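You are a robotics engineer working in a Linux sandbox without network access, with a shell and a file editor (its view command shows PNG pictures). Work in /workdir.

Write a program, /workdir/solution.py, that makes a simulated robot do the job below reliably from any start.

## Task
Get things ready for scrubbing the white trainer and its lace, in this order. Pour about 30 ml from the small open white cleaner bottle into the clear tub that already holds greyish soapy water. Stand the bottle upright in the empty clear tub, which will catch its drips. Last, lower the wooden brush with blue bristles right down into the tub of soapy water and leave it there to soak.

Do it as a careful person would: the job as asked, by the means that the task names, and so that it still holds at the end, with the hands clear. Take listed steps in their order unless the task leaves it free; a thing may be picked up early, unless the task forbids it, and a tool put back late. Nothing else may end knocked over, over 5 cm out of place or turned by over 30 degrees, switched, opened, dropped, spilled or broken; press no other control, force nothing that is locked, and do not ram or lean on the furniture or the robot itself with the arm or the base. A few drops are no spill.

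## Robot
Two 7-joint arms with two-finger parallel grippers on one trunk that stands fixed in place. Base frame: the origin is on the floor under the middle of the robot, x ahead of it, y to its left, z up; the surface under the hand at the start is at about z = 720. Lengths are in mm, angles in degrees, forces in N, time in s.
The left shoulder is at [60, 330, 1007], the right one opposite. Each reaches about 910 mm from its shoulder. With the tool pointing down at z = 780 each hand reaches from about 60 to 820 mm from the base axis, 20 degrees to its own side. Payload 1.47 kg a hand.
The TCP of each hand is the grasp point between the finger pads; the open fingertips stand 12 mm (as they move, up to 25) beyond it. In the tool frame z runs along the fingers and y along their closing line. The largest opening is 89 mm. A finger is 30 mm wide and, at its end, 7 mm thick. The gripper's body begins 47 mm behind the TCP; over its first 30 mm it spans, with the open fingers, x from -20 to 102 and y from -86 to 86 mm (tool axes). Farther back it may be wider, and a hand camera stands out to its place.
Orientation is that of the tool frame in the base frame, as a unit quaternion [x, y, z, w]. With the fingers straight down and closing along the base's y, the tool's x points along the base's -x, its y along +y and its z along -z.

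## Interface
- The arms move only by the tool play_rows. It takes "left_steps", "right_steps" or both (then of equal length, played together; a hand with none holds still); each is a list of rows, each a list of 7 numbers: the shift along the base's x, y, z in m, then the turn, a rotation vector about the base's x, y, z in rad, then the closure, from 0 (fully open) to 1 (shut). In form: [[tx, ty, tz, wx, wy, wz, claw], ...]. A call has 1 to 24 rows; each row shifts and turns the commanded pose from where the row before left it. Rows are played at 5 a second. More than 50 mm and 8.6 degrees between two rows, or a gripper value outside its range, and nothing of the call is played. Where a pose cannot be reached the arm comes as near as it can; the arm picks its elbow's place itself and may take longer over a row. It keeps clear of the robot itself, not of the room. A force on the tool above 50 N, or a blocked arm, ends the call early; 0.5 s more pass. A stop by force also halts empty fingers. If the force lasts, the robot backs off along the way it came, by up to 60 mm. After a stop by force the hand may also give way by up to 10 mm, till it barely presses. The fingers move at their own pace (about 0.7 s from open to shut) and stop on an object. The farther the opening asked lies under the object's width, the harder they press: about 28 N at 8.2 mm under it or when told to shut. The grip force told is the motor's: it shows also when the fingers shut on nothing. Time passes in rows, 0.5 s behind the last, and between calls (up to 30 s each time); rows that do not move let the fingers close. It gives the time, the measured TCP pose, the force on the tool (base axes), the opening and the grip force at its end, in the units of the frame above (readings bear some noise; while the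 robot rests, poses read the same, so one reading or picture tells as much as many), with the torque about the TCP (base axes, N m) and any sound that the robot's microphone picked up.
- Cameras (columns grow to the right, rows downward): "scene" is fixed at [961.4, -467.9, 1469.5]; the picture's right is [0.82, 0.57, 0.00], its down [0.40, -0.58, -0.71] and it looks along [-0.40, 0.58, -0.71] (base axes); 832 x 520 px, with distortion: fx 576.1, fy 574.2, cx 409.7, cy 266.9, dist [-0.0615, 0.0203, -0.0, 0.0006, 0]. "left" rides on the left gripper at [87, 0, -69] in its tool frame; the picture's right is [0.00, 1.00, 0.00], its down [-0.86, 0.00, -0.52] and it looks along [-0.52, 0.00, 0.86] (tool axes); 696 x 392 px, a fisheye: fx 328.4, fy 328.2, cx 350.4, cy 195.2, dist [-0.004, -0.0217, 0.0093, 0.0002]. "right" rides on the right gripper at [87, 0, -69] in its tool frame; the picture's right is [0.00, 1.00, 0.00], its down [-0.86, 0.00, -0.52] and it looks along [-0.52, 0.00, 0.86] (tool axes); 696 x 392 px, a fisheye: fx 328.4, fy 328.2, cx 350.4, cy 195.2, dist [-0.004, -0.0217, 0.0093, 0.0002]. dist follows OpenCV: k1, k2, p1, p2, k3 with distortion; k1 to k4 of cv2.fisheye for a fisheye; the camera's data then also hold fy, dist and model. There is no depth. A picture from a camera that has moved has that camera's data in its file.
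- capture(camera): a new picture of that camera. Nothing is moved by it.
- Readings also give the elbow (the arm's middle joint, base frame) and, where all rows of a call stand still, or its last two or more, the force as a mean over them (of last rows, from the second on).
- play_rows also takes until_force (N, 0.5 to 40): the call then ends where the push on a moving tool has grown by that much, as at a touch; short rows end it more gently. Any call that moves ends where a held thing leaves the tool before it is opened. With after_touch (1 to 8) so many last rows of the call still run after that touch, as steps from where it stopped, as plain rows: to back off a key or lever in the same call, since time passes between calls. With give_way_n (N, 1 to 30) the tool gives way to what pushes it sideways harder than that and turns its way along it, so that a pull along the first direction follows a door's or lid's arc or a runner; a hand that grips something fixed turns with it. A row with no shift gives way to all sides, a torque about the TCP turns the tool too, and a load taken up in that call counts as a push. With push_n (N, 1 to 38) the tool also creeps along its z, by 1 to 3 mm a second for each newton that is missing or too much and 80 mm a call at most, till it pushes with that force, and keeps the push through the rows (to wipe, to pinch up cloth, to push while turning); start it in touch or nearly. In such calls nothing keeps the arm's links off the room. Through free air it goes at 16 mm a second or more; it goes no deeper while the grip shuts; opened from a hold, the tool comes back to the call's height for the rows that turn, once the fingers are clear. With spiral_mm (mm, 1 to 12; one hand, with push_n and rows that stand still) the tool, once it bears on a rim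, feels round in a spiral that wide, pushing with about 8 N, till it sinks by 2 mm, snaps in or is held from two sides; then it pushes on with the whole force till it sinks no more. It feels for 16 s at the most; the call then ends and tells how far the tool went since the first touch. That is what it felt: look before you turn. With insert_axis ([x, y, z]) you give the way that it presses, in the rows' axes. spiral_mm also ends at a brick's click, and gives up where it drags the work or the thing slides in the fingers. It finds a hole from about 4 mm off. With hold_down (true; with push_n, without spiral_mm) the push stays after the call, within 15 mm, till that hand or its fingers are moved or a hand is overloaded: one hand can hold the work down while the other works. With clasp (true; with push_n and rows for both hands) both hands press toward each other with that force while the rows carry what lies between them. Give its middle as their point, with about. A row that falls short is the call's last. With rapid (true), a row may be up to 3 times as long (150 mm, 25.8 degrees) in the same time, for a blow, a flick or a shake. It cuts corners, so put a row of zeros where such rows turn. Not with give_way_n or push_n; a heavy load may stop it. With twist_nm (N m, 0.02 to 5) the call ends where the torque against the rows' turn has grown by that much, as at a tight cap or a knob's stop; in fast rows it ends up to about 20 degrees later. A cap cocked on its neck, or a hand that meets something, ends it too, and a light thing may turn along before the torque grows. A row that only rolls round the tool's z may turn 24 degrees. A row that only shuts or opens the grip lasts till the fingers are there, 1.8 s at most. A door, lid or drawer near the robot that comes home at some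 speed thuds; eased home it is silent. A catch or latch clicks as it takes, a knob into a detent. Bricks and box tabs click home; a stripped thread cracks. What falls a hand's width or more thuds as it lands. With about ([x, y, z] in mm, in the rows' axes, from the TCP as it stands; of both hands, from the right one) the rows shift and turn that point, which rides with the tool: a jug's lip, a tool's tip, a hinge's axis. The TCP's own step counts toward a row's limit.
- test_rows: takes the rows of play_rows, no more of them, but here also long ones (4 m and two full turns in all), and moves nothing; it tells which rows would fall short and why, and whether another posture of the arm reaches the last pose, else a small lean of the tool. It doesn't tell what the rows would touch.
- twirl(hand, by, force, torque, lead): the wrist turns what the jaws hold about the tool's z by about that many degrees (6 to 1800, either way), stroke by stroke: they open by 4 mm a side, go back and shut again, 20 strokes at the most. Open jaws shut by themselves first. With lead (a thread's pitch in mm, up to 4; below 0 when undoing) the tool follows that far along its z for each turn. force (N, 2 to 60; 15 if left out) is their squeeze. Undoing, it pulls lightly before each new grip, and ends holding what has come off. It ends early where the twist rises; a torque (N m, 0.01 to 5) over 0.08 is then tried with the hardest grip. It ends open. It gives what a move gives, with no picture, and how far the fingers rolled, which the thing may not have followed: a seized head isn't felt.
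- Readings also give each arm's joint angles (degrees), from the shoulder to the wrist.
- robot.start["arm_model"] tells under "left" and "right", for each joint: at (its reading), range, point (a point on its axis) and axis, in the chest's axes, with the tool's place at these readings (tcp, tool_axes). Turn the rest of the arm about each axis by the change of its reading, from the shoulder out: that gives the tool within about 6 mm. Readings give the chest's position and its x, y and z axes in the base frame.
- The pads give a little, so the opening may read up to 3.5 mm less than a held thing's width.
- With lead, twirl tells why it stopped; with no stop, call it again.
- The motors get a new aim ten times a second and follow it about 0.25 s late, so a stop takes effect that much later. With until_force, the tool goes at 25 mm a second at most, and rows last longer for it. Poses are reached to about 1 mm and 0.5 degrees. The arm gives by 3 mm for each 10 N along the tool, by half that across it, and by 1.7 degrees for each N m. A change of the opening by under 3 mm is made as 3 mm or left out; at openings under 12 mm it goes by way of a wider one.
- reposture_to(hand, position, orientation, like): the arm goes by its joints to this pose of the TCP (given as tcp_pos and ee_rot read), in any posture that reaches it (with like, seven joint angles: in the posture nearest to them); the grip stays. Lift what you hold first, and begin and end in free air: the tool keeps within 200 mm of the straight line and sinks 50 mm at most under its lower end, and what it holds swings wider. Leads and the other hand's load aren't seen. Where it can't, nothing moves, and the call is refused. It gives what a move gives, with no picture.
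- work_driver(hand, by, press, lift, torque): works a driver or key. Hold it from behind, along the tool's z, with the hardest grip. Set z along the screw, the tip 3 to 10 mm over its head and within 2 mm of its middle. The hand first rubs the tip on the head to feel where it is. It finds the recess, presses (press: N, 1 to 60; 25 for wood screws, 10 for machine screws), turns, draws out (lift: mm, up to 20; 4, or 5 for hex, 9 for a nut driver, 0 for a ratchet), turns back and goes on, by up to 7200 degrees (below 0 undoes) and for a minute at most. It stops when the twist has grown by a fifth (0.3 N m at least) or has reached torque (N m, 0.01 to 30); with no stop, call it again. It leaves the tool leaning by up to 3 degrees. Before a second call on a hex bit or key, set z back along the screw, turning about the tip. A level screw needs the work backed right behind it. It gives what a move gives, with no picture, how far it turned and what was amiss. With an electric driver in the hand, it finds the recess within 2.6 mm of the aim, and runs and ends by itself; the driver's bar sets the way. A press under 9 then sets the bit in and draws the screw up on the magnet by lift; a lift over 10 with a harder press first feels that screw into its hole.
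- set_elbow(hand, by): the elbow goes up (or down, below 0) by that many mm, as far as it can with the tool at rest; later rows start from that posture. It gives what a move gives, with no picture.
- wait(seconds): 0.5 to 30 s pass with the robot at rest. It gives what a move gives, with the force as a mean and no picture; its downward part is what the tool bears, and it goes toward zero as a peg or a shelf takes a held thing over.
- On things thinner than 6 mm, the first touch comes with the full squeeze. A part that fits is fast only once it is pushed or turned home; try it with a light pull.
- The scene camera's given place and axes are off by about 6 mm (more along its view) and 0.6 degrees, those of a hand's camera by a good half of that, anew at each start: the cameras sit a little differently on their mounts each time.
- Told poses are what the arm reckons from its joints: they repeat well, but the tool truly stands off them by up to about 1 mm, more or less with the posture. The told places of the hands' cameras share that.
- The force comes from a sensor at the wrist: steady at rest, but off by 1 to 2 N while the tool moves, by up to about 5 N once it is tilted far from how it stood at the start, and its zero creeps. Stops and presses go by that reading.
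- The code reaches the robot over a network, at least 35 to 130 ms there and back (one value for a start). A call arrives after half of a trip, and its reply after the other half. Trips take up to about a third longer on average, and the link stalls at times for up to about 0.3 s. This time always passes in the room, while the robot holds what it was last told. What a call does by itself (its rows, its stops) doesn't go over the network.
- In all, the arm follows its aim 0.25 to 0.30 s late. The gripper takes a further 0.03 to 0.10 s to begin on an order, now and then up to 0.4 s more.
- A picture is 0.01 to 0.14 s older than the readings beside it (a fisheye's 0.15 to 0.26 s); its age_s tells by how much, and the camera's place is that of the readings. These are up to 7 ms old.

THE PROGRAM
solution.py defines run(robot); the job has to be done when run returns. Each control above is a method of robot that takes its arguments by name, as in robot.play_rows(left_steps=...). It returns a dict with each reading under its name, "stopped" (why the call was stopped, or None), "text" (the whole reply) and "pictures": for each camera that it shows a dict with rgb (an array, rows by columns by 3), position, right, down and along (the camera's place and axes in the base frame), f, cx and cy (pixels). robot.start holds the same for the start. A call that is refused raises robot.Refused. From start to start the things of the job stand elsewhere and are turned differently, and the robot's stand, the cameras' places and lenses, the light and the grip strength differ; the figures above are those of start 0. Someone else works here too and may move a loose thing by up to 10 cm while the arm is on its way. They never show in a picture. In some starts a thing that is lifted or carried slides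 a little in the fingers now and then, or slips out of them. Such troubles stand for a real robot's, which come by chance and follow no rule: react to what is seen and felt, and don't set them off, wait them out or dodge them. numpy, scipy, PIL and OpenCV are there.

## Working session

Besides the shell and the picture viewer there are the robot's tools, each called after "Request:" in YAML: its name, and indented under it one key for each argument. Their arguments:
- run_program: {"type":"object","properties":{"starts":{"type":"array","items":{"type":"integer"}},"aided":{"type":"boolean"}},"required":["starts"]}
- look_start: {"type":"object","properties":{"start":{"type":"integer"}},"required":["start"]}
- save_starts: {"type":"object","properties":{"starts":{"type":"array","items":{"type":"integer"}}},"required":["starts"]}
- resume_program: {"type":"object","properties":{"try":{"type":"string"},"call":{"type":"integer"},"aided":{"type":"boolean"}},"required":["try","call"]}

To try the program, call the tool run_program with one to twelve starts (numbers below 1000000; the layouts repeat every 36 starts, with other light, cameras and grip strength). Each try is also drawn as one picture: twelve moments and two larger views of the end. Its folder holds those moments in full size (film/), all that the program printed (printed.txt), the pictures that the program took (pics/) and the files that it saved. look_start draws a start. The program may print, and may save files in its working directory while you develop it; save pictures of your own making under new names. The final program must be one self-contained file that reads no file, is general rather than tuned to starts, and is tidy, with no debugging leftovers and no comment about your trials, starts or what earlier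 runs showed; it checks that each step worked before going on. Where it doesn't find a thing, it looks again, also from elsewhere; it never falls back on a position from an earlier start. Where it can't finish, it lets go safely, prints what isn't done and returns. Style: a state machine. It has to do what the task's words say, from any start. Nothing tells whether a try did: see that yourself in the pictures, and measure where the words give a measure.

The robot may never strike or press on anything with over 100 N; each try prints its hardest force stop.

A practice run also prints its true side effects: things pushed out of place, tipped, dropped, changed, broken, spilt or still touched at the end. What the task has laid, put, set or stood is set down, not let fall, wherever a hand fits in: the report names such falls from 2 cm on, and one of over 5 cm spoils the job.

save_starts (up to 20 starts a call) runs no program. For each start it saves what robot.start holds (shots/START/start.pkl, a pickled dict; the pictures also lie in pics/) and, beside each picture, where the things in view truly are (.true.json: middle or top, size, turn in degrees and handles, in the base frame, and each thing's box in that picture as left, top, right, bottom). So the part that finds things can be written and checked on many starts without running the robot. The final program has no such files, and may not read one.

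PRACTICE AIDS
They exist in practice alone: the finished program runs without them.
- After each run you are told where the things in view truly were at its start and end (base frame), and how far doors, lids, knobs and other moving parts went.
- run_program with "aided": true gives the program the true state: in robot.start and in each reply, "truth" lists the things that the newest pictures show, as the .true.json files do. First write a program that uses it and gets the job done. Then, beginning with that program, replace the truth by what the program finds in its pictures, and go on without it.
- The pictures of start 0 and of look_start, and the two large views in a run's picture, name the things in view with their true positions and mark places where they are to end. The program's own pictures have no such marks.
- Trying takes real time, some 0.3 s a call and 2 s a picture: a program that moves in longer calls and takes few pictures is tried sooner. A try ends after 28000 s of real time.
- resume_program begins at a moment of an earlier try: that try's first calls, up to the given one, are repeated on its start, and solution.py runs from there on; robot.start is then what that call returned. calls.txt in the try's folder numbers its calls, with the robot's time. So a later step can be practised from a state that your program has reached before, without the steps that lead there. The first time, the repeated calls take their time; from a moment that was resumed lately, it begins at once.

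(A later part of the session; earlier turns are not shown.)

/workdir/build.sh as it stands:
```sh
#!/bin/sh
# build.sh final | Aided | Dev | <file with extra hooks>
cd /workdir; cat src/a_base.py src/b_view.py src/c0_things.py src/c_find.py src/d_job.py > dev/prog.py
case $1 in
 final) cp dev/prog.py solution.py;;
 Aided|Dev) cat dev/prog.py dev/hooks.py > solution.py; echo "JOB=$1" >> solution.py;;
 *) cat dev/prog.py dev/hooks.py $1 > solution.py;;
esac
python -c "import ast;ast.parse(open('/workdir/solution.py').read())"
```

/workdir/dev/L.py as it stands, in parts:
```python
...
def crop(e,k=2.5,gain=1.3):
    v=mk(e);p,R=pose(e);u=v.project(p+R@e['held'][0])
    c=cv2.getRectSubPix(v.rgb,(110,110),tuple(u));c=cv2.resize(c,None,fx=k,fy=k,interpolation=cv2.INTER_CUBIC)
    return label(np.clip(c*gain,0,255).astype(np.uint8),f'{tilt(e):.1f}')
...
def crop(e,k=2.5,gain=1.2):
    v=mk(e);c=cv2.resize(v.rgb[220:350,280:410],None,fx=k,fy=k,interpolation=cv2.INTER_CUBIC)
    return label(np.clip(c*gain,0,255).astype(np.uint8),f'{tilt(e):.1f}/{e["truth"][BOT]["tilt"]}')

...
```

Request:
run_program:
  starts: [1132,1177,1187,1188,1189,1190,1191,1192,1193,1194,1195,1196]

```text
start 1132: the program ran to its end; ended at 218 s after 135 calls; force stops 0; side effects: none; picture: runs/076_start1132/film.png
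truly, at the start (base frame, mm): white cleaner bottle middle [759.0, -49.0, 777.0], turned 45.0 degrees; right plastic tub middle [594.0, 15.0, 751.0], turned 95.0 degrees; left plastic tub middle [700.0, -160.0, 751.0], turned -90.0 degrees; blue scrubbing brush middle [866.0, 137.0, 737.0], turned 106.0 degrees; purple toothbrush middle [624.0, 161.0, 728.0], turned 40.0 degrees; black suede brush middle [680.0, 259.0, 730.0], turned -20.0 degrees; white shoelace middle [605.0, 429.0, 735.0]
truly, at the end (base frame, mm): white cleaner bottle middle [700.0, -161.0, 781.0], turned 51.0 degrees; right plastic tub middle [594.0, 13.0, 751.0], turned 96.0 degrees; left plastic tub middle [700.0, -160.0, 751.0], turned -90.0 degrees; blue scrubbing brush middle [596.0, 12.0, 741.0], turned -174.0 degrees; white shoelace middle [605.0, 429.0, 735.0]; unlaced white trainer middle [730.0, 486.0, 773.0], turned -138.0 degrees; black suede brush middle [680.0, 259.0, 730.0], turned -20.0 degrees; purple toothbrush middle [624.0, 161.0, 728.0], turned 40.0 degrees; sponge middle [780.0, -330.0, 736.0]; red cloth middle [789.0, 354.0, 733.0], its own corners [[621.0, 359.0, 743.0], [802.0, 344.0, 725.0], [881.0, 437.0, 723.0], [838.0, 363.0, 773.0]], 45% lying open
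truly, parts that move: spray bottle trigger turns from 0 (shut) to 20 (open) degrees: -0 at the start, -0 to -0 on the way, -0 at the end
Done: about 31 ml poured, the bottle stands in the empty tub, the brush soaks.

start 1177: the program ran to its end; ended at 186 s after 124 calls; force stops 0; side effects: none; picture: runs/076_start1177/film.png
truly, at the start (base frame, mm): white cleaner bottle middle [907.0, 178.0, 777.0], turned 87.0 degrees; right plastic tub middle [580.0, 10.0, 751.0], turned 0.0 degrees; left plastic tub middle [706.0, -175.0, 751.0], turned -6.0 degrees; blue scrubbing brush middle [810.0, 153.0, 737.0], turned 86.0 degrees; purple toothbrush middle [574.0, 161.0, 728.0], turned 40.0 degrees; black suede brush middle [630.0, 259.0, 730.0], turned -20.0 degrees; white shoelace middle [555.0, 429.0, 735.0]
truly, at the end (base frame, mm): white cleaner bottle middle [704.0, -178.0, 781.0], turned 61.0 degrees; right plastic tub middle [580.0, 10.0, 751.0], turned 0.0 degrees; left plastic tub middle [706.0, -175.0, 751.0], turned -6.0 degrees; blue scrubbing brush middle [580.0, 6.0, 741.0], turned 89.0 degrees; white shoelace middle [555.0, 429.0, 735.0]; unlaced white trainer middle [680.0, 486.0, 773.0], turned -138.0 degrees; black suede brush middle [630.0, 259.0, 730.0], turned -20.0 degrees; sponge middle [730.0, -330.0, 736.0]; purple toothbrush middle [574.0, 161.0, 728.0], turned 40.0 degrees; red cloth middle [739.0, 354.0, 733.0], its own corners [[571.0, 359.0, 743.0], [752.0, 344.0, 725.0], [831.0, 437.0, 723.0], [788.0, 363.0, 773.0]], 45% lying open
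truly, parts that move: spray bottle trigger turns from 0 (shut) to 20 (open) degrees: -0 at the start, -0 to -0 on the way, -0 at the end
Done: about 30 ml poured, the bottle stands in the empty tub, the brush soaks.

start 1187: the program ran to its end; ended at 313 s after 202 calls; force stops 0; side effects: none; picture: runs/076_start1187/film.png
truly, at the start (base frame, mm): white cleaner bottle middle [821.0, -58.0, 777.0], turned 150.0 degrees; right plastic tub middle [642.0, -10.0, 751.0], turned -70.0 degrees; left plastic tub middle [700.0, -160.0, 751.0], turned -90.0 degrees; blue scrubbing brush middle [864.0, 190.0, 737.0], turned 81.0 degrees; purple toothbrush middle [624.0, 161.0, 728.0], turned 40.0 degrees; white shoelace middle [605.0, 429.0, 735.0]; black suede brush middle [680.0, 259.0, 730.0], turned -20.0 degrees
truly, at the end (base frame, mm): white cleaner bottle middle [696.0, -160.0, 781.0], turned 159.0 degrees; right plastic tub middle [642.0, -10.0, 751.0], turned -70.0 degrees; left plastic tub middle [700.0, -160.0, 751.0], turned -90.0 degrees; blue scrubbing brush middle [642.0, -13.0, 741.0], turned -160.0 degrees; white shoelace middle [605.0, 429.0, 735.0]; unlaced white trainer middle [730.0, 486.0, 773.0], turned -138.0 degrees; black suede brush middle [680.0, 259.0, 730.0], turned -20.0 degrees; purple toothbrush middle [624.0, 161.0, 728.0], turned 40.0 degrees; sponge middle [780.0, -330.0, 736.0]; red cloth middle [789.0, 354.0, 733.0], its own corners [[621.0, 359.0, 743.0], [802.0, 344.0, 725.0], [881.0, 437.0, 723.0], [838.0, 363.0, 773.0]], 45% lying open
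truly, parts that move: spray bottle trigger turns from 0 (shut) to 20 (open) degrees: -0 at the start, -0 to -0 on the way, -0 at the end
take_bottle: the held thing has slipped
Done: about 37 ml poured, the bottle stands in the empty tub, the brush soaks.

start 1188: the program ran to its end; ended at 211 s after 135 calls; force stops 0; side effects: none; picture: runs/076_start1188/film.png
truly, at the start (base frame, mm): white cleaner bottle middle [848.0, -51.0, 777.0], turned -92.0 degrees; right plastic tub middle [590.0, 67.0, 751.0], turned -96.0 degrees; left plastic tub middle [665.0, -136.0, 751.0], turned 82.0 degrees; blue scrubbing brush middle [863.0, 192.0, 737.0], turned 77.0 degrees
truly, at the end (base frame, mm): white cleaner bottle middle [667.0, -132.0, 781.0], turned -91.0 degrees; right plastic tub middle [590.0, 67.0, 751.0], turned -96.0 degrees; left plastic tub middle [665.0, -136.0, 751.0], turned 82.0 degrees; blue scrubbing brush middle [591.0, 68.0, 741.0], turned -6.0 degrees; white shoelace middle [605.0, 479.0, 735.0]; black suede brush middle [680.0, 309.0, 730.0], turned -20.0 degrees; purple toothbrush middle [624.0, 211.0, 728.0], turned 40.0 degrees; unlaced white trainer middle [730.0, 536.0, 773.0], turned -138.0 degrees; red cloth middle [789.0, 404.0, 733.0], its own corners [[621.0, 409.0, 743.0], [802.0, 394.0, 725.0], [881.0, 487.0, 723.0], [838.0, 413.0, 773.0]], 45% lying open
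truly, parts that move: spray bottle trigger turns from 0 (shut) to 20 (open) degrees: -0 at the start, -0 to -0 on the way, -0 at the end; small spray bottle trigger turns from 0 (shut) to 20 (open) degrees: -0 at the start, -0 to -0 on the way, -0 at the end
Done: about 31 ml poured, the bottle stands in the empty tub, the brush soaks.

start 1189: the program ran to its end; ended at 238 s after 156 calls; force stops 0; side effects: none; picture: runs/076_start1189/film.png
truly, at the start (base frame, mm): white cleaner bottle middle [769.0, 53.0, 777.0], turned -140.0 degrees; right plastic tub middle [615.0, 2.0, 751.0], turned -94.0 degrees; left plastic tub middle [700.0, -160.0, 751.0], turned -90.0 degrees; blue scrubbing brush middle [872.0, 136.0, 737.0], turned -37.0 degrees; purple toothbrush middle [624.0, 162.0, 728.0], turned 40.0 degrees; black suede brush middle [680.0, 259.0, 730.0], turned -20.0 degrees; white shoelace middle [605.0, 430.0, 735.0]
truly, at the end (base frame, mm): white cleaner bottle middle [699.0, -161.0, 781.0], turned -153.0 degrees; right plastic tub middle [615.0, 2.0, 751.0], turned -94.0 degrees; left plastic tub middle [700.0, -160.0, 751.0], turned -90.0 degrees; blue scrubbing brush middle [615.0, 4.0, 741.0], turned -4.0 degrees; white shoelace middle [605.0, 430.0, 735.0]; unlaced white trainer middle [730.0, 486.0, 773.0], turned -138.0 degrees; black suede brush middle [680.0, 259.0, 730.0], turned -20.0 degrees; purple toothbrush middle [624.0, 162.0, 728.0], turned 40.0 degrees; sponge middle [780.0, -330.0, 736.0]; red cloth middle [789.0, 354.0, 733.0], its own corners [[621.0, 359.0, 743.0], [802.0, 344.0, 725.0], [880.0, 437.0, 723.0], [838.0, 363.0, 773.0]], 45% lying open
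truly, parts that move: spray bottle trigger turns from 0 (shut) to 20 (open) degrees: -0 at the start, -0 to -0 on the way, -0 at the end
Done: about 31 ml poured, the bottle stands in the empty tub, the brush soaks.

start 1190: the program ran to its end; ended at 177 s after 111 calls; force stops 0; side effects: none; picture: runs/076_start1190/film.png
truly, at the start (base frame, mm): white cleaner bottle middle [889.0, 25.0, 777.0], turned 115.0 degrees; right plastic tub middle [580.0, 10.0, 751.0], turned 0.0 degrees; left plastic tub middle [629.0, -173.0, 751.0], turned -81.0 degrees; blue scrubbing brush middle [762.0, 166.0, 737.0], turned 107.0 degrees; purple toothbrush middle [574.0, 161.0, 728.0], turned 40.0 degrees; black suede brush middle [630.0, 259.0, 730.0], turned -20.0 degrees; white shoelace middle [555.0, 429.0, 735.0]
truly, at the end (base frame, mm): white cleaner bottle middle [627.0, -173.0, 781.0], turned 98.0 degrees; right plastic tub middle [580.0, 10.0, 751.0], turned 0.0 degrees; left plastic tub middle [629.0, -173.0, 751.0], turned -81.0 degrees; blue scrubbing brush middle [580.0, 11.0, 741.0], turned 89.0 degrees; white shoelace middle [555.0, 429.0, 735.0]; unlaced white trainer middle [680.0, 486.0, 773.0], turned -138.0 degrees; black suede brush middle [630.0, 259.0, 730.0], turned -20.0 degrees; sponge middle [730.0, -330.0, 736.0]; purple toothbrush middle [574.0, 161.0, 728.0], turned 40.0 degrees; red cloth middle [739.0, 354.0, 733.0], its own corners [[571.0, 359.0, 743.0], [752.0, 344.0, 725.0], [831.0, 437.0, 723.0], [788.0, 363.0, 773.0]], 45% lying open
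truly, parts that move: spray bottle trigger turns from 0 (shut) to 20 (open) degrees: -0 at the start, -0 to -0 on the way, -0 at the end
Done: about 30 ml poured, the bottle stands in the empty tub, the brush soaks.

start 1191: the program ran to its end; ended at 177 s after 112 calls; force stops 0; side effects: none; picture: runs/076_start1191/film.png
truly, at the start (base frame, mm): white cleaner bottle middle [735.0, -82.0, 777.0], turned -34.0 degrees; right plastic tub middle [630.0, -40.0, 751.0], turned 0.0 degrees; left plastic tub middle [796.0, -204.0, 751.0], turned -88.0 degrees; blue scrubbing brush middle [843.0, 97.0, 737.0], turned -164.0 degrees
truly, at the end (base frame, mm): white cleaner bottle middle [793.0, -202.0, 781.0], turned -38.0 degrees; right plastic tub middle [630.0, -40.0, 751.0], turned 0.0 degrees; left plastic tub middle [796.0, -204.0, 751.0], turned -88.0 degrees; blue scrubbing brush middle [631.0, -39.0, 741.0], turned 89.0 degrees; white shoelace middle [605.0, 379.0, 735.0]; unlaced white trainer middle [730.0, 436.0, 773.0], turned -138.0 degrees; black suede brush middle [680.0, 209.0, 730.0], turned -20.0 degrees; sponge middle [780.0, -380.0, 736.0]
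truly, parts that move: spray bottle trigger turns from 0 (shut) to 20 (open) degrees: -0 at the start, -0 to -0 on the way, -0 at the end; small spray bottle trigger turns from 0 (shut) to 20 (open) degrees: -0 at the start, -0 to -0 on the way, -0 at the end
Done: about 30 ml poured, the bottle stands in the empty tub, the brush soaks.

start 1192: the program ran to its end; ended at 179 s after 111 calls; force stops 0; side effects: none; picture: runs/076_start1192/film.png
truly, at the start (base frame, mm): white cleaner bottle middle [810.0, 221.0, 777.0], turned 153.0 degrees; right plastic tub middle [580.0, 60.0, 751.0], turned 0.0 degrees; left plastic tub middle [650.0, -110.0, 751.0], turned -90.0 degrees; blue scrubbing brush middle [725.0, 166.0, 737.0], turned 64.0 degrees; purple toothbrush middle [574.0, 211.0, 728.0], turned 40.0 degrees
truly, at the end (base frame, mm): white cleaner bottle middle [649.0, -106.0, 781.0], turned 125.0 degrees; right plastic tub middle [582.0, 60.0, 751.0], turned 0.0 degrees; left plastic tub middle [650.0, -110.0, 751.0], turned -90.0 degrees; blue scrubbing brush middle [585.0, 64.0, 741.0], turned -91.0 degrees; white shoelace middle [555.0, 479.0, 735.0]; black suede brush middle [630.0, 309.0, 730.0], turned -20.0 degrees; purple toothbrush middle [574.0, 211.0, 728.0], turned 40.0 degrees; unlaced white trainer middle [680.0, 536.0, 773.0], turned -138.0 degrees; red cloth middle [739.0, 404.0, 733.0], its own corners [[571.0, 409.0, 743.0], [752.0, 394.0, 725.0], [831.0, 487.0, 723.0], [788.0, 413.0, 773.0]], 45% lying open; sponge middle [730.0, -280.0, 736.0]
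truly, parts that move: spray bottle trigger turns from 0 (shut) to 20 (open) degrees: -0 at the start, -0 to -0 on the way, -0 at the end
Done: about 30 ml poured, the bottle stands in the empty tub, the brush soaks.

start 1193: the program ran to its end; ended at 238 s after 149 calls; force stops 0; side effects: none; picture: runs/076_start1193/film.png
truly, at the start (base frame, mm): white cleaner bottle middle [760.0, -147.0, 777.0], turned -129.0 degrees; right plastic tub middle [568.0, -6.0, 751.0], turned -111.0 degrees; left plastic tub middle [600.0, -185.0, 751.0], turned 97.0 degrees; blue scrubbing brush middle [809.0, 141.0, 737.0], turned -47.0 degrees; purple toothbrush middle [574.0, 161.0, 728.0], turned 40.0 degrees; black suede brush middle [630.0, 259.0, 730.0], turned -20.0 degrees; white shoelace middle [555.0, 429.0, 735.0]; sponge middle [730.0, -330.0, 736.0]
truly, at the end (base frame, mm): white cleaner bottle middle [602.0, -184.0, 781.0], turned -129.0 degrees; right plastic tub middle [568.0, -6.0, 751.0], turned -111.0 degrees; left plastic tub middle [600.0, -185.0, 751.0], turned 97.0 degrees; blue scrubbing brush middle [565.0, -5.0, 741.0], turned -20.0 degrees; white shoelace middle [555.0, 429.0, 735.0]; unlaced white trainer middle [680.0, 486.0, 773.0], turned -138.0 degrees; black suede brush middle [630.0, 259.0, 730.0], turned -20.0 degrees; sponge middle [730.0, -330.0, 736.0]; purple toothbrush middle [574.0, 161.0, 728.0], turned 40.0 degrees; red cloth middle [739.0, 354.0, 733.0], its own corners [[571.0, 359.0, 743.0], [752.0, 344.0, 725.0], [831.0, 437.0, 723.0], [788.0, 363.0, 773.0]], 45% lying open
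truly, parts that move: spray bottle trigger turns from 0 (shut) to 20 (open) degrees: -0 at the start, -0 to -0 on the way, -0 at the end
take_brush: the hand met something beside the brush
Done: about 30 ml poured, the bottle stands in the empty tub, the brush soaks.

start 1194: the program ran to its end; ended at 234 s after 151 calls; force stops 0; side effects: none; picture: runs/076_start1194/film.png
truly, at the start (base frame, mm): white cleaner bottle middle [716.0, 108.0, 777.0], turned -63.0 degrees; right plastic tub middle [625.0, 5.0, 751.0], turned -94.0 degrees; left plastic tub middle [650.0, -160.0, 751.0], turned -90.0 degrees; blue scrubbing brush middle [808.0, 148.0, 737.0], turned -81.0 degrees; purple toothbrush middle [574.0, 162.0, 728.0], turned 40.0 degrees; black suede brush middle [630.0, 259.0, 730.0], turned -20.0 degrees; white shoelace middle [555.0, 430.0, 735.0]
truly, at the end (base frame, mm): white cleaner bottle middle [651.0, -159.0, 781.0], turned -87.0 degrees; right plastic tub middle [625.0, 5.0, 751.0], turned -94.0 degrees; left plastic tub middle [650.0, -160.0, 751.0], turned -90.0 degrees; blue scrubbing brush middle [625.0, 4.0, 741.0], turned -4.0 degrees; white shoelace middle [555.0, 430.0, 735.0]; unlaced white trainer middle [680.0, 486.0, 773.0], turned -138.0 degrees; black suede brush middle [630.0, 259.0, 730.0], turned -20.0 degrees; sponge middle [730.0, -330.0, 736.0]; purple toothbrush middle [574.0, 162.0, 728.0], turned 40.0 degrees; red cloth middle [739.0, 354.0, 733.0], its own corners [[571.0, 359.0, 743.0], [752.0, 344.0, 725.0], [830.0, 437.0, 723.0], [788.0, 363.0, 773.0]], 45% lying open
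truly, parts that move: spray bottle trigger turns from 0 (shut) to 20 (open) degrees: -0 at the start, -0 to -0 on the way, -0 at the end
take_brush: the held thing has slipped
Done: about 31 ml poured, the bottle stands in the empty tub, the brush soaks.

start 1195: the program ran to its end; ended at 184 s after 111 calls; force stops 0; side effects: none; picture: runs/076_start1195/film.png
truly, at the start (base frame, mm): white cleaner bottle middle [862.0, 237.0, 777.0], turned -7.0 degrees; right plastic tub middle [598.0, 48.0, 751.0], turned -115.0 degrees; left plastic tub middle [650.0, -110.0, 751.0], turned -90.0 degrees; blue scrubbing brush middle [794.0, 172.0, 737.0], turned -178.0 degrees
truly, at the end (base frame, mm): white cleaner bottle middle [651.0, -106.0, 781.0], turned -38.0 degrees; right plastic tub middle [598.0, 47.0, 751.0], turned -115.0 degrees; left plastic tub middle [650.0, -110.0, 751.0], turned -90.0 degrees; blue scrubbing brush middle [599.0, 44.0, 741.0], turned 156.0 degrees; white shoelace middle [555.0, 479.0, 735.0]; black suede brush middle [630.0, 309.0, 730.0], turned -20.0 degrees; purple toothbrush middle [574.0, 211.0, 728.0], turned 40.0 degrees; unlaced white trainer middle [680.0, 536.0, 773.0], turned -138.0 degrees; red cloth middle [739.0, 404.0, 733.0], its own corners [[571.0, 409.0, 743.0], [752.0, 394.0, 725.0], [831.0, 487.0, 723.0], [788.0, 413.0, 773.0]], 45% lying open; sponge middle [730.0, -280.0, 736.0]
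truly, parts that move: spray bottle trigger turns from 0 (shut) to 20 (open) degrees: -0 at the start, -0 to -0 on the way, -0 at the end
Done: about 30 ml poured, the bottle stands in the empty tub, the brush soaks.

start 1196: the program ran to its end; ended at 184 s after 112 calls; force stops 0; side effects: none; picture: runs/076_start1196/film.png
truly, at the start (base frame, mm): white cleaner bottle middle [862.0, -108.0, 777.0], turned -10.0 degrees; right plastic tub middle [602.0, 47.0, 751.0], turned -115.0 degrees; left plastic tub middle [700.0, -110.0, 751.0], turned -90.0 degrees; blue scrubbing brush middle [812.0, 194.0, 737.0], turned 55.0 degrees
truly, at the end (base frame, mm): white cleaner bottle middle [699.0, -107.0, 781.0], turned -16.0 degrees; right plastic tub middle [602.0, 47.0, 751.0], turned -115.0 degrees; left plastic tub middle [700.0, -110.0, 751.0], turned -90.0 degrees; blue scrubbing brush middle [604.0, 50.0, 741.0], turned -24.0 degrees; white shoelace middle [605.0, 479.0, 735.0]; black suede brush middle [680.0, 309.0, 730.0], turned -20.0 degrees; purple toothbrush middle [624.0, 211.0, 728.0], turned 40.0 degrees; unlaced white trainer middle [730.0, 536.0, 773.0], turned -138.0 degrees; red cloth middle [789.0, 404.0, 733.0], its own corners [[621.0, 409.0, 743.0], [802.0, 394.0, 725.0], [881.0, 487.0, 723.0], [838.0, 413.0, 773.0]], 45% lying open
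truly, parts that move: spray bottle trigger turns from 0 (shut) to 20 (open) degrees: -0 at the start, -0 to -0 on the way, -0 at the end; small spray bottle trigger turns from 0 (shut) to 20 (open) degrees: -0 at the start, -0 to -0 on the way, -0 at the end
Done: about 31 ml poured, the bottle stands in the empty tub, the brush soaks.
```

```bash
cd /workdir; cat dev/x8.py; ls dev/*.py | tr '\n' ' '; awk '{printf "%s:%s:%s ", $1,$2,$4}' runs/076_start1187/calls.txt; sed -n 70,154p src/d_job.py; sed -n 155,320p src/d_job.py | sed -n '1,58p;120,168p'
python -c "
from PIL import Image
import glob
ds=sorted(glob.glob('runs/076_start*'))
im=Image.new('RGB',(480*3,300*4))
for i,d in enumerate(ds):
    f=sorted(glob.glob(d+'/film/*.png'))[-1]
    im.paste(Image.open(f).resize((480,300)),((i%3)*480,(i//3)*300))
im.save('dev/ends76.png')"
```

```text
def run(robot):
    j=Job(robot);a=min(j.arms,key=lambda a:abs(a.opening-39));a.closure=1;print(a.name,a.opening)
    a.rise_to(960);xy=np.array([640.,a.side*560.]);yaw=a.yaw_to(xy)
    a.move(at_height(a.position,960),facing(bearing(a.rotation[:,2]),35))
    a.move(at_height(xy,960),facing(yaw,35))
    a.move(at_height(xy,940),facing(yaw,0))
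    s=1 if a.reading('joint angles')[6]<0 else -1
    R=a.rotation;p=a.position
    a.play([(p,R@turn(UP,s*k)) for k in range(0,181,6)])
    robot.wait(seconds=6);print(a.reading('joint angles'),a.position)
    R=a.rotation
    a.play([(p,R@turn(UP,k)) for k in (12,-12,12,-12,0)]);robot.wait(seconds=4)
dev/L.py dev/bot.py dev/bot2.py dev/bp.py dev/hooks.py dev/lean.py dev/lib.py dev/mk2.py dev/mkds.py dev/mont.py dev/p1.py dev/prog.py dev/reach.py dev/solution_v10.py dev/solution_v11.py dev/solution_v3.py dev/solution_v4.py dev/solution_v5.py dev/solution_v6.py dev/solution_v7.py dev/solution_v8.py dev/solution_v9.py dev/t_62.py dev/t_ax.py dev/t_bp.py dev/t_cue.py dev/t_cue2.py dev/t_cue3.py dev/t_cv.py dev/t_f2.py dev/t_f3.py dev/t_f4.py dev/t_find.py dev/t_fs.py dev/t_ft.py dev/t_ft2.py dev/t_g.py dev/t_g3.py dev/t_g4.py dev/t_gauge.py dev/t_l2.py dev/t_l3.py dev/t_ln.py dev/t_m.py dev/t_mv.py dev/t_off.py dev/t_pa.py dev/t_pg.py dev/t_plan.py dev/t_slip.py dev/t_snr.py dev/t_sv.py dev/t_sv2.py dev/t_sv3.py dev/t_tpl.py dev/t_up.py dev/t_up2.py dev/tab.py dev/x1.py dev/x10.py dev/x11.py dev/x12.py dev/x13.py dev/x14.py dev/x15.py dev/x16.py dev/x17.py dev/x18.py dev/x2.py dev/x3.py dev/x4.py dev/x5.py dev/x6.py dev/x7.py dev/x8.py dev/x9.py 1:3.4:reposture_to 2:6.6:reposture_to 3:7.6:wait 4:7.7:capture 5:7.8:capture 6:7.9:capture 7:10.4:reposture_to 8:12.7:reposture_to 9:13.7:wait 10:13.8:capture 11:13.9:capture 12:15.5:reposture_to 13:17.0:reposture_to 14:18.1:wait 15:18.1:capture 16:18.2:capture 17:33.4:reposture_to 18:36.3:play_rows 19:37.7:reposture_to 20:38.7:wait 21:38.8:capture 22:38.9:capture 23:40.2:play_rows 24:41.3:wait 25:41.3:capture 26:41.4:capture 27:42.4:play_rows 28:46.0:play_rows 29:47.0:wait 30:47.2:capture 31:47.3:capture 32:50.3:play_rows 33:51.3:wait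 34:51.4:capture 35:55.0:play_rows 36:56.5:wait 37:58.3:play_rows 38:59.7:play_rows 39:61.9:play_rows 40:63.0:play_rows 41:65.5:reposture_to 42:66.6:wait 43:66.6:capture 44:66.7:capture 45:66.8:capture 46:69.3:reposture_to 47:71.0:reposture_to 48:72.0:wait 49:72.1:capture 50:72.2:capture 51:74.6:reposture_to 52:76.1:reposture_to 53:77.1:wait 54:77.2:capture 55:77.3:capture 56:91.3:reposture_to 57:93.3:play_rows 58:94.6:reposture_to 59:95.7:wait 60:95.7:capture 61:95.8:capture 62:97.2:play_rows 63:98.3:wait 64:98.3:capture 65:98.5:capture 66:99.4:play_rows 67:103.0:play_rows 68:104.1:wait 69:104.1:capture 70:104.2:capture 71:106.9:play_rows 72:107.9:wait 73:108.0:capture 74:112.5:play_rows 75:113.5:wait 76:113.6:capture 77:116.5:play_rows 78:117.5:wait 79:117.6:capture 80:117.7:capture 81:120.8:play_rows 82:124.7:play_rows 83:125.7:wait 84:125.8:capture 85:125.8:capture 86:132.1:play_rows 87:133.7:play_rows 88:134.8:wait 89:134.8:capture 90:134.9:capture 91:137.2:play_rows 92:138.3:wait 93:138.3:capture 94:138.4:capture 95:141.5:play_rows 96:145.3:play_rows 97:146.4:wait 98:146.4:capture 99:146.5:capture 100:152.3:play_rows 101:153.9:play_rows 102:155.0:wait 103:155.0:capture 104:155.1:capture 105:158.8:play_rows 106:162.6:play_rows 107:163.7:wait 108:163.7:capture 109:163.8:capture 110:171.3:play_rows 111:177.8:wait 112:183.1:play_rows 113:184.7:play_rows 114:185.7:wait 115:185.8:capture 116:185.9:capture 117:188.3:play_rows 118:189.4:wait 119:189.4:capture 120:189.5:capture 121:191.5:play_rows 122:192.6:wait 123:192.6:capture 124:192.7:capture 125:195.7:play_rows 126:196.7:wait 127:196.8:capture 128:196.9:capture 129:202.4:play_rows 130:204.6:play_rows 131:206.6:play_rows 132:208.8:play_rows 133:209.8:wait 134:209.9:capture 135:210.0:capture 136:212.3:play_rows 137:214.4:reposture_to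 138:216.7:reposture_to 139:217.8:wait 140:217.8:capture 141:217.9:capture 142:220.1:play_rows 143:222.4:play_rows 144:223.5:wait 145:223.5:capture 146:223.6:capture 147:225.8:play_rows 148:229.8:play_rows 149:232.8:play_rows 150:233.8:wait 151:233.9:capture 152:234.0:capture 153:236.3:play_rows 154:238.1:play_rows 155:240.5:play_rows 156:243.1:play_rows 157:245.3:play_rows 158:247.5:play_rows 159:250.7:play_rows 160:252.1:play_rows 161:253.5:reposture_to 162:254.5:wait 163:254.6:capture 164:254.7:capture 165:256.6:play_rows 166:259.1:play_rows 167:260.1:wait 168:260.2:capture 169:260.3:capture 170:263.0:play_rows 171:264.3:play_rows 172:267.4:play_rows 173:268.4:wait 174:268.5:capture 175:268.6:capture 176:270.9:play_rows 177:272.5:play_rows 178:273.9:play_rows 179:276.4:play_rows 180:277.5:wait 181:277.6:capture 182:277.6:capture 183:279.6:play_rows 184:280.6:wait 185:280.6:capture 186:280.8:capture 187:285.9:play_rows 188:288.2:play_rows 189:290.0:play_rows 190:292.0:play_rows 191:293.7:play_rows 192:295.5:play_rows 193:297.3:play_rows 194:299.3:play_rows 195:302.5:play_rows 196:303.6:wait 197:303.8:capture 198:303.9:capture 199:306.8:wait 200:308.8:play_rows 201:310.1:play_rows 202:312.5:reposture_to class HeldBottle:
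    """The bottle in an arm's fingers, in the tool frame, kept up to date from the hand's pictures."""

    def __init__(self, arm, mouth):
        self.arm = arm
        self.axis = arm.rotation.T @ UP
        self.mouth = self.gauged_mouth = arm.rotation.T @ (mouth - arm.position)

    @property
    def pitch(self):
        """The tool's dip that holds the bottle upright."""
        return np.degrees(np.arcsin(-self.axis[2]))

    @property
    def tilt(self):
        return np.degrees(np.arccos(np.clip(self.arm.rotation[2] @ self.axis, -1, 1)))

    def outline(self):
        return np.vstack([ring(self.mouth - depth * self.axis, self.axis, radius, 12)
                          for depth, radius in ((0, 12), (SHOULDER_DEPTH, BOTTLE_RADIUS),
                                                (BOTTLE_HEIGHT, BOTTLE_RADIUS))])

    def spheres(self):
        return [(self.arm.position + self.arm.rotation @ (self.mouth - depth * self.axis), BOTTLE_RADIUS + 2)
                for depth in range(15, 115, 15)]

    def follow(self, view):
        """Find the bottle in the hand's picture, and tell how far its mouth has slid since it was last gauged."""
        position, rotation = self.arm.position, self.arm.rotation
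        mouth, axis = position + rotation @ self.mouth, rotation @ self.axis
        for _ in range(2):
            mouth = find_mouth(view, mouth, axis)
            if mouth is None:
                raise Trouble("the bottle's mouth is not seen in the hand")
            slide = np.linalg.norm(rotation.T @ (mouth - position) - self.gauged_mouth)
            if slide < 1.5:
                break
            mouth, axis = find_lean(view, mouth, axis, rotation[:, 1], 2 * slide)
        self.mouth, self.axis = rotation.T @ (mouth - position), rotation.T @ axis
        if self.mouth @ self.axis < 26:
            raise Trouble("the bottle has slid too far down")
        if not 26 < self.pitch < 46:
            raise Trouble("the bottle has turned too far in the fingers")
        return slide

    def gauge(self, view):
        """Ml in the upright bottle, or None; also refines its axis."""
        slide = self.follow(view)
        position, rotation = self.arm.position, self.arm.rotation
        contents, axis = look_into_bottle(view, position + rotation @ self.mouth, rotation @ self.axis, rotation[:, 1],
                                          min(2 + 2 * slide, 4))
        self.axis, self.gauged_mouth = rotation.T @ axis, self.mouth
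        return contents

    def standing_pose(self, xy, base):
        """Pose that holds the bottle upright with its foot at a place."""
        rotation = facing(self.arm.yaw_to(xy), self.pitch)
        return at_height(xy, base + BOTTLE_HEIGHT) - rotation @ self.mouth, rotation

    def pouring_pose(self, xy, tilt):
        """Pose that tilts the bottle with its lip over a place, hand and bottle just clear of the tub's rim.

        It tips nearly sideways, so that a pivot between the fingers hardly changes its tilt; close to the shoulder
        it tips more forward, which bends the wrist less.
        """
        sideways = np.interp(self.arm.distance_to(xy), (440, 590), (58, 80))
        rotation = turn(heading(90 - self.arm.side * sideways), tilt) @ facing(0, self.pitch)
        rotation = turn(UP, self.arm.yaw_to(xy) - bearing(rotation[:, 2])) @ rotation
        axis = rotation @ self.axis
        lip = rotation @ self.mouth - MOUTH_RADIUS * (UP - axis[2] * axis)
        lowest = (np.vstack([self.outline(), gripper_outline(40)]) @ rotation[2]).min()
        wrist = -247 * rotation[2, 2] - 76
        return at_height(xy - lip[:2], max(TUB_RIM + 12 - lowest, TABLE + 75 - wrist)), rotation


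def tilt_that_leaves(contents):
    return np.interp(contents, STOP_CONTENTS[::-1], STOP_TILTS[::-1])


def contents_left_by(tilt):
    return np.interp(tilt, STOP_TILTS, STOP_CONTENTS)


# ---------------------------------------------------------------- the job

class Job:
    """The state machine. Each state is a method that returns the next state, or None at the end."""

    TRAVEL_HEIGHT = TABLE + 240
    CARRY_HEIGHT = TABLE + 205
    MOST_VISITS = 20
    MOST_REPEATS = 6

    def __init__(self, robot):
        self.link = Link(robot)
        self.arms = [Arm(self.link, name) for name in ("left", "right")]
        self.visits = Counter()
        self.scene_error = np.zeros(3)
        self.bottle = self.brush = self.wet_tub = self.dry_tub = None
        self.held_bottle = self.brush_grip = self.taken_from = None
        self.tub_doubts = 0
        self.bumps = []
        self.full_readings = []
        self.last_tilt = self.poured = 0.0
        self.dosed = self.bottle_stands = self.brush_soaks = self.hands_clear = False

    def run(self):
        state = self.survey
        while state and self.visits[self.withdraw] < self.MOST_VISITS:
            if self.visits[state] == self.MOST_VISITS:
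                print(f"{state.__name__}: tried too often")
                state = self.withdraw
            try:
                state = self.visit(state)
            except Trouble as trouble:
                print(f"{state.__name__}: {trouble}")
                state = self.withdraw if state == self.withdraw else self.recover
        self.report()

    def visit(self, state):
        """Run a state. One that keeps coming back to itself counts as a trouble, which leads to a fresh grip."""
        self.visits[state] += 1
        following = state()
        if following == state and self.visits[state] % self.MOST_REPEATS == 0:
            raise Trouble("no headway is made")
        return following

    def next_step(self):
        if not self.bottle_stands:
            return self.take_bottle
        return self.withdraw if self.brush_soaks else self.take_brush

    def report(self):
        steps = {"pouring the cleaner": self.dosed, "standing the bottle in the empty tub": self.bottle_stands,
                 "putting the brush in the soapy water": self.brush_soaks, "moving the hands clear": self.hands_clear}
        if all(steps.values()):
            print(f"Done: about {self.poured:.0f} ml poured, the bottle stands in the empty tub, the brush soaks.")
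        else:
            print("Not done:", "; ".join(step for step, done in steps.items() if not done))

    # ---- looking

    def dry_tub_stayed(self, views):
        last, self.dry_tub = self.dry_tub, self.locate_tub(views, self.dry_tub, self.wet_tub)
        return self.dry_tub is last

    def gauge(self, view):
        """Ml in the held bottle: the median of all levels seen before the pour, or None if none was seen.

        After it, the level and what the last tilt leaves count alike; a shallow rest shows no clean level.
        """
        contents = self.held_bottle.gauge(view)
        if self.last_tilt:
            expected = contents_left_by(self.last_tilt)
            return (expected + (contents or expected)) / 2
        if contents:
            self.full_readings.append(contents)
        return np.median(self.full_readings) if self.full_readings else None

    # ---- moves that several states share

    def choose_arm(self, *places):
        """Take the arm that is nearest to the farthest of the places, and park the other."""
        self.arm = min(self.arms, key=lambda arm: max(arm.distance_to(xy) - spare for xy, spare in places))
        self.park(*(arm for arm in self.arms if arm is not self.arm))

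    def park(self, *arms):
        for arm in arms:
            position = np.array([470.0, arm.side * 400.0, 1040.0])
            if np.linalg.norm(arm.position - position) > 10:
                arm.rise_to(self.TRAVEL_HEIGHT)
                arm.swing_to(position, facing(-arm.side * 10, 45))

    def bring_bottle_to(self, xy):
        """Carry the bottle upright to where the hand sees a tub; give the views and the ml in the bottle."""
        for _ in range(3):
            pitch = self.held_bottle.pitch
            views = self.look_over(xy, 140, self.CARRY_HEIGHT, pitch)
            contents = self.gauge(views[0])
            if abs(self.held_bottle.pitch - pitch) < 2.5:
                return views, contents
        raise Trouble("the bottle keeps turning in the fingers")

    def tilt_bottle(self, tilt, rate):
        """Go to a tilt by rate degrees a row, with the lip over the soapy tub."""
        bottle = self.held_bottle
        tilts = np.linspace(bottle.tilt, tilt, int(abs(tilt - bottle.tilt) / rate) + 2)[1:]
        poses = [bottle.pouring_pose(self.wet_tub.xy, tilt) for tilt in tilts]
        self.arm.play(poses)
```

View /workdir/dev/ends76.png

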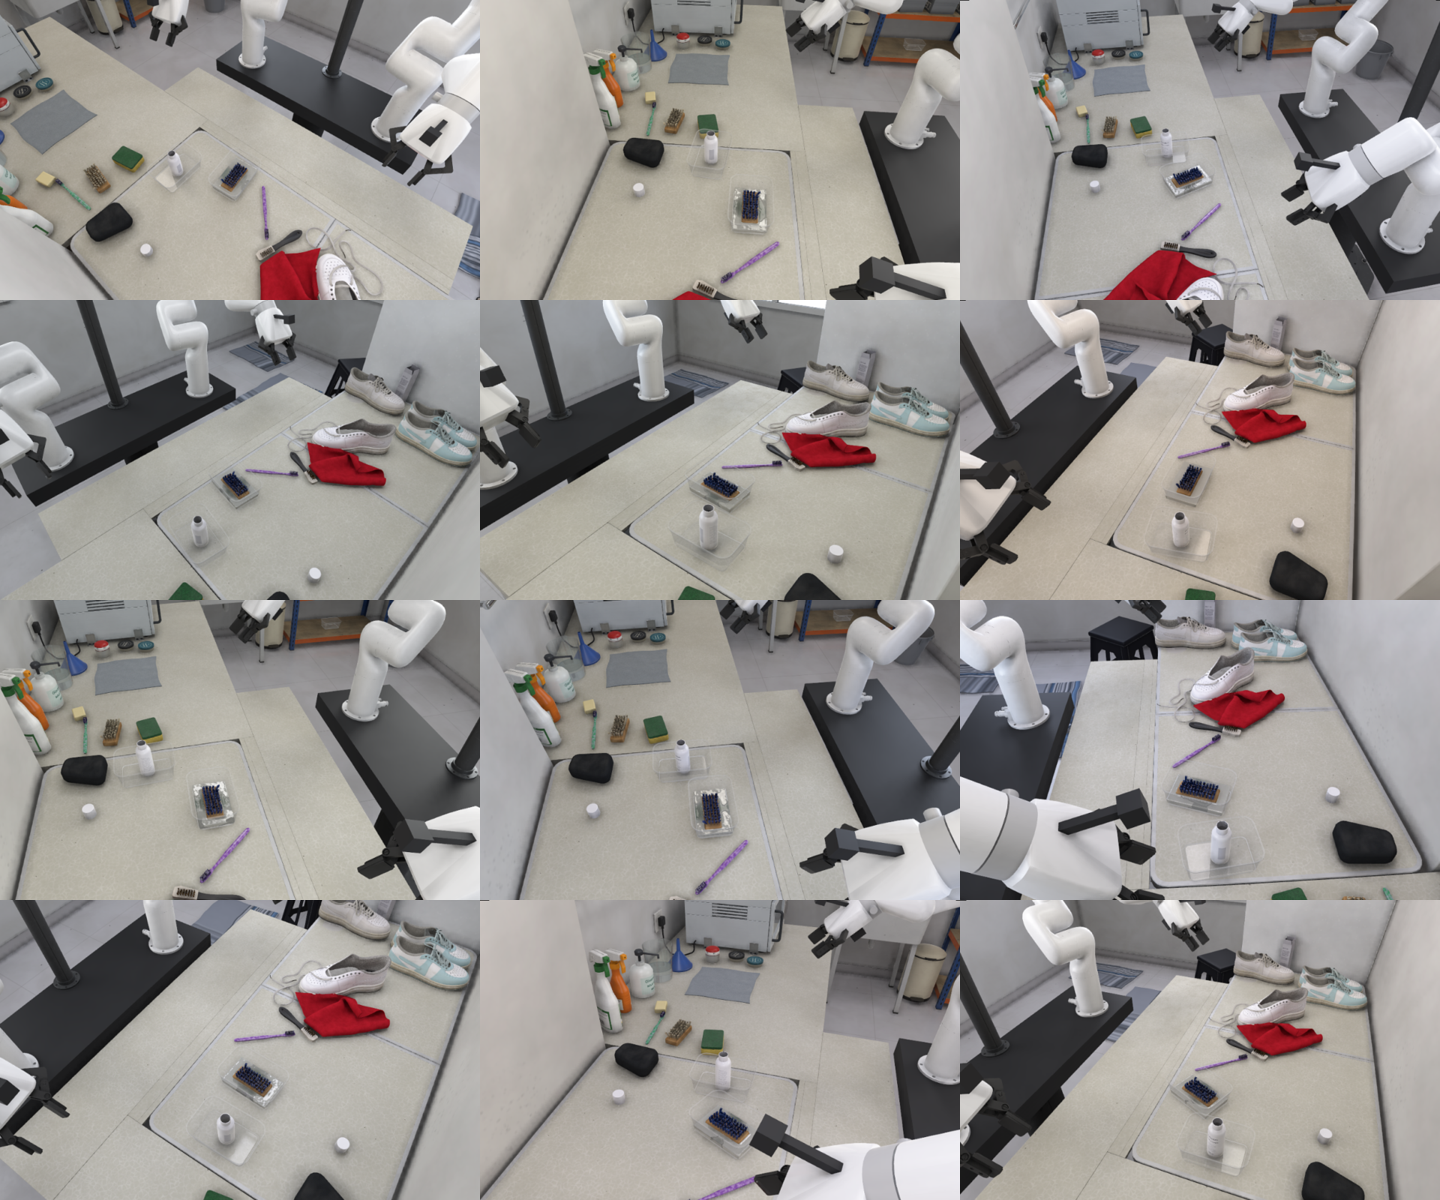

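View /workdir/runs/076_start1187/film.png

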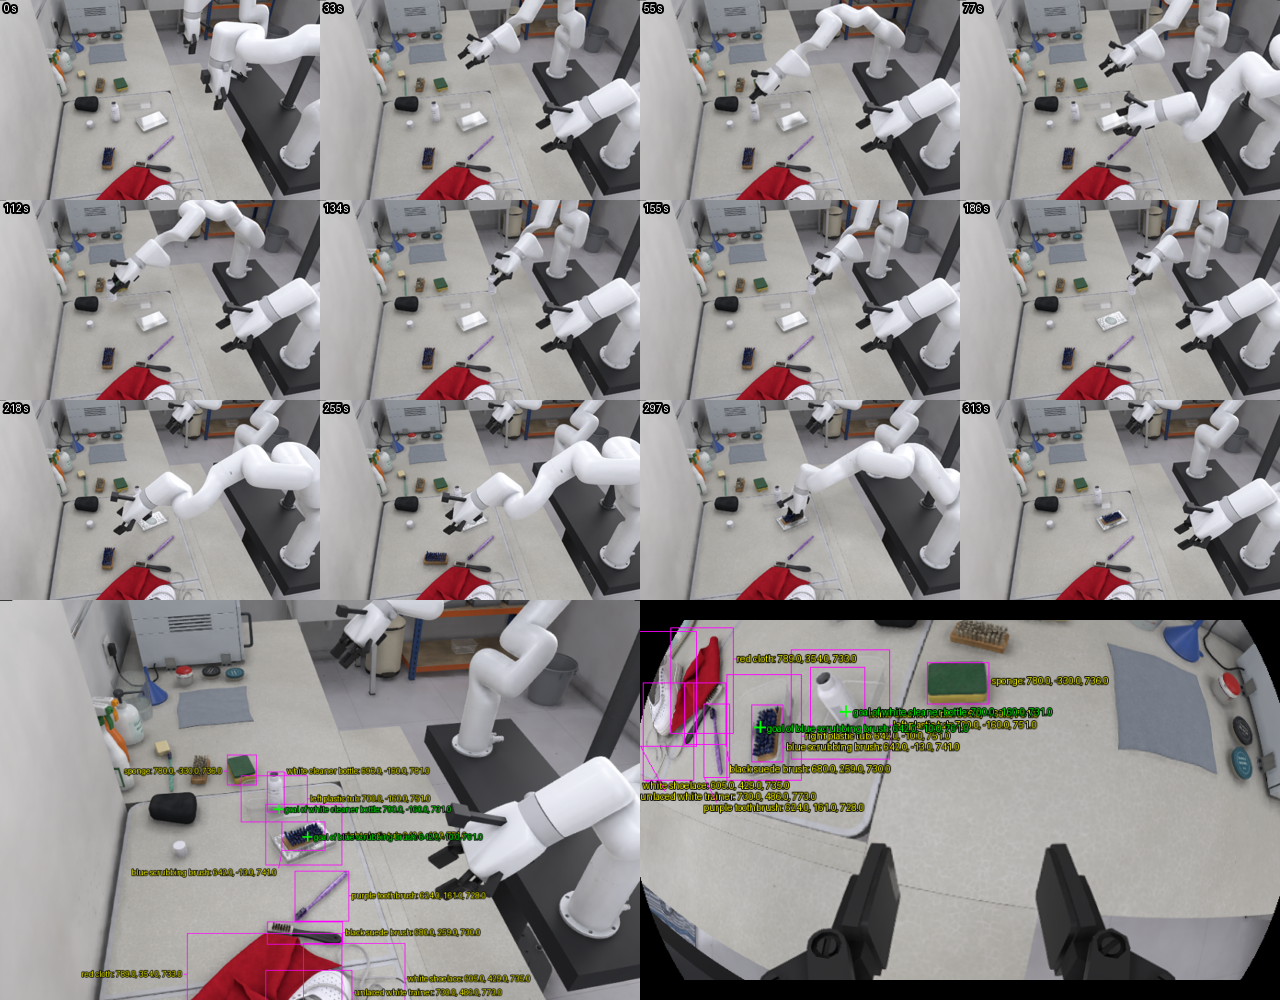

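```bash
cd /workdir; ./build.sh dev/x8.py; python -c "
from PIL import Image, ImageDraw
import glob
fs=sorted(glob.glob('runs/076_start1187/pics/*_right.png'))
print([f.split('/')[-1][:3] for f in fs])
fs=fs[5:9]+fs[14:30]
im=Image.new('RGB',(348*4,260*5))
for i,f in enumerate(fs):
    t=Image.open(f).crop((176,60,524,320));ImageDraw.Draw(t).text((4,4),f.split('/')[-1],fill='red')
    im.paste(t,((i%4)*348,(i//4)*260))
im.save('dev/m1187.png')"; cat dev/t_g4.py | head -40; sed -n '/^def look_into_bottle/,/^def /p' src/c_find.py
```

```text
['000', '006', '013', '018', '025', '029', '035', '039', '051', '058', '064', '070', '074', '080', '084', '088', '091', '097', '103', '107', '113', '119', '125', '133', '137', '141', '145', '153']
from L import *
import prog,inspect
if not os.path.exists('g4.pkl'):
  D=[]
  for d in sorted(glob.glob('/workdir/runs/01[3456]_*')):
    log,mv,_=load(d);P=[e for e in log if e['held'] and e['cam']!='scene']
    k=[i for i,e in enumerate(P) if tilt(e)>40][0]
    for i,e in enumerate(P):
        if tilt(e)>15: continue
        v=mk(e);p,R=pose(e);a=R@e['held'][1];m=find_mouth(v,p+R@e['held'][0],a)
        if m is None or (m-p)@a<26: continue
        try: V,a2=look_into_bottle(v,m,a,R[:,1],10)
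        except Trouble: continue
        if V and V>10: D.append((d[-11:],i>k,{x:e[x] for x in('png','pic','free','cam')},m,a2,R[:,1]))
  pickle.dump(D,open('g4.pkl','wb'))
D=pickle.load(open('g4.pkl','rb'));src=inspect.getsource(prog.look_into_bottle)
src=src.replace("+ INNER_RADIUS * outward + rise","+ (R1 if lift==1 else R2) * outward + rise").replace("(-1, 1, 1)) * now_axis[2]","(-1, 1, 1)) * now_axis[2]")
VV=[mk(x[2]) for x in D];off=np.array([np.linalg.norm(np.cross(v.origin-x[3],x[4])) for v,x in zip(VV,D)]);keys=[x[:2] for x in D]
print(len(D),np.histogram(off,[0,4,8,11,14,17,30])[0])
for R1,R2 in eval(sys.argv[1]):
    g=dict(vars(prog),R1=R1,R2=R2);exec(src,g)
    V=np.array([g['look_into_bottle'](v,x[3],x[4],x[5],2.5)[0] or np.nan for v,x in zip(VV,D)])
    if (R1,R2)==(18.8,18.8): V0=V;ref={k:np.median([a for a,o,kk in zip(V,off,keys) if kk==k and o>11] or [np.nan]) for k in set(keys)}
    r=V-np.array([ref[k] for k in keys]);post=np.array([k[1] for k in keys])
    print(R1,R2,*['pre' if not p else '| post' for p in (0,)],*['%.1f±%.1f'%(np.nanmean(r[m]),np.nanstd(r[m])) if np.isfinite(r[m]).any() else '-' for p in (0,1) for a,b in((0,8),(8,11),(11,15),(15,30)) for m in [(off>a)&(off<=b)&(post==p)]])
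def look_into_bottle(view, mouth, axis, hinge, play):
    """Ml of cleaner in the nearly upright bottle (None if no level shows), and the bottle's true axis.

    Two rings show through the mouth: where the teal cleaner meets the wall, and the edge of the dark bottom, which
    refraction lifts by a quarter of the depth. They tell the level unless it is shallow or seen from straight above.
    The axis may be off by up to play degrees about the hinge.
    """
    colour = np.log(cv2.GaussianBlur(view.rgb, (0, 0), 0.8) + 10)
    features = np.dstack([colour.mean(axis=2), colour[..., 1] - colour[..., 0]])
    spokes = ring(np.zeros(3), axis, 1.0, 60)

    def edge(lift, levels, pivot, lean):
        """How much darker and greener it is just inside a ring than outside, where the neck shows it."""
        rotation = turn(hinge, pivot) @ turn(np.cross(axis, hinge), lean)
        now_axis, outward = rotation @ axis, spokes @ rotation.T
        depths = np.reshape(levels, (-1, 1, 1)) * now_axis[2] - INNER_RADIUS * outward[:, 2:]
        rise = depths / now_axis[2] * now_axis if lift == 1 else lift * depths * UP
        points = mouth - INNER_HEIGHT * now_axis + INNER_RADIUS * outward + rise
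        outer, inner = points + 0.7 * outward, points - 0.7 * outward
        shown = 1.0
        for depth in (0, NECK_LENGTH):
            margin = NECK_RADIUS - 0.1 - off_axis(view, outer, mouth - depth * now_axis, now_axis)
            shown = shown * np.clip(2 * margin, 0, 1)
        step = view.sample(features, inner) - view.sample(features, outer)
        return -shown * step[..., 0], shown * step[..., 1]

    def agreement(levels, pivot, lean):
        darker, greener = edge(1, levels, pivot, lean)
        surface = np.tanh(greener / 0.07) + 0.5 * np.tanh(darker / 0.2)
        darker, greener = edge(0.25, levels, pivot, lean)
        floor = np.tanh(darker / 0.25) - 0.5 * np.tanh(np.maximum(greener, 0) / 0.07)
        return (surface + floor).sum(axis=1) - 2 * (pivot / play) ** 2 - lean ** 2

    levels, pivots = np.arange(1.0, 80.0), np.arange(-play, play + 0.1, 0.25)
    scores = np.array([agreement(levels, pivot, 0) for pivot in pivots])
    row, column = np.unravel_index(scores.argmax(), scores.shape)
    (level, pivot, lean), score = polish(lambda x: agreement(*x)[0], np.array([levels[column], pivots[row], 0]),
                                         (1.0, 0.2, 0.3))
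    if score < 8:
        raise Trouble("the inside of the bottle is not made out")
    _, greener = edge(1, level, pivot, lean)
    teal = greener.any() and np.median(greener[greener != 0]) > 0.026
    true_axis = turn(hinge, pivot) @ axis
    seen_aslant = np.linalg.norm(np.cross(view.origin - mouth, true_axis)) > 8.5
    return np.pi * INNER_RADIUS ** 2 * level / 1000 if teal and seen_aslant and level > 10 else None, true_axis
```

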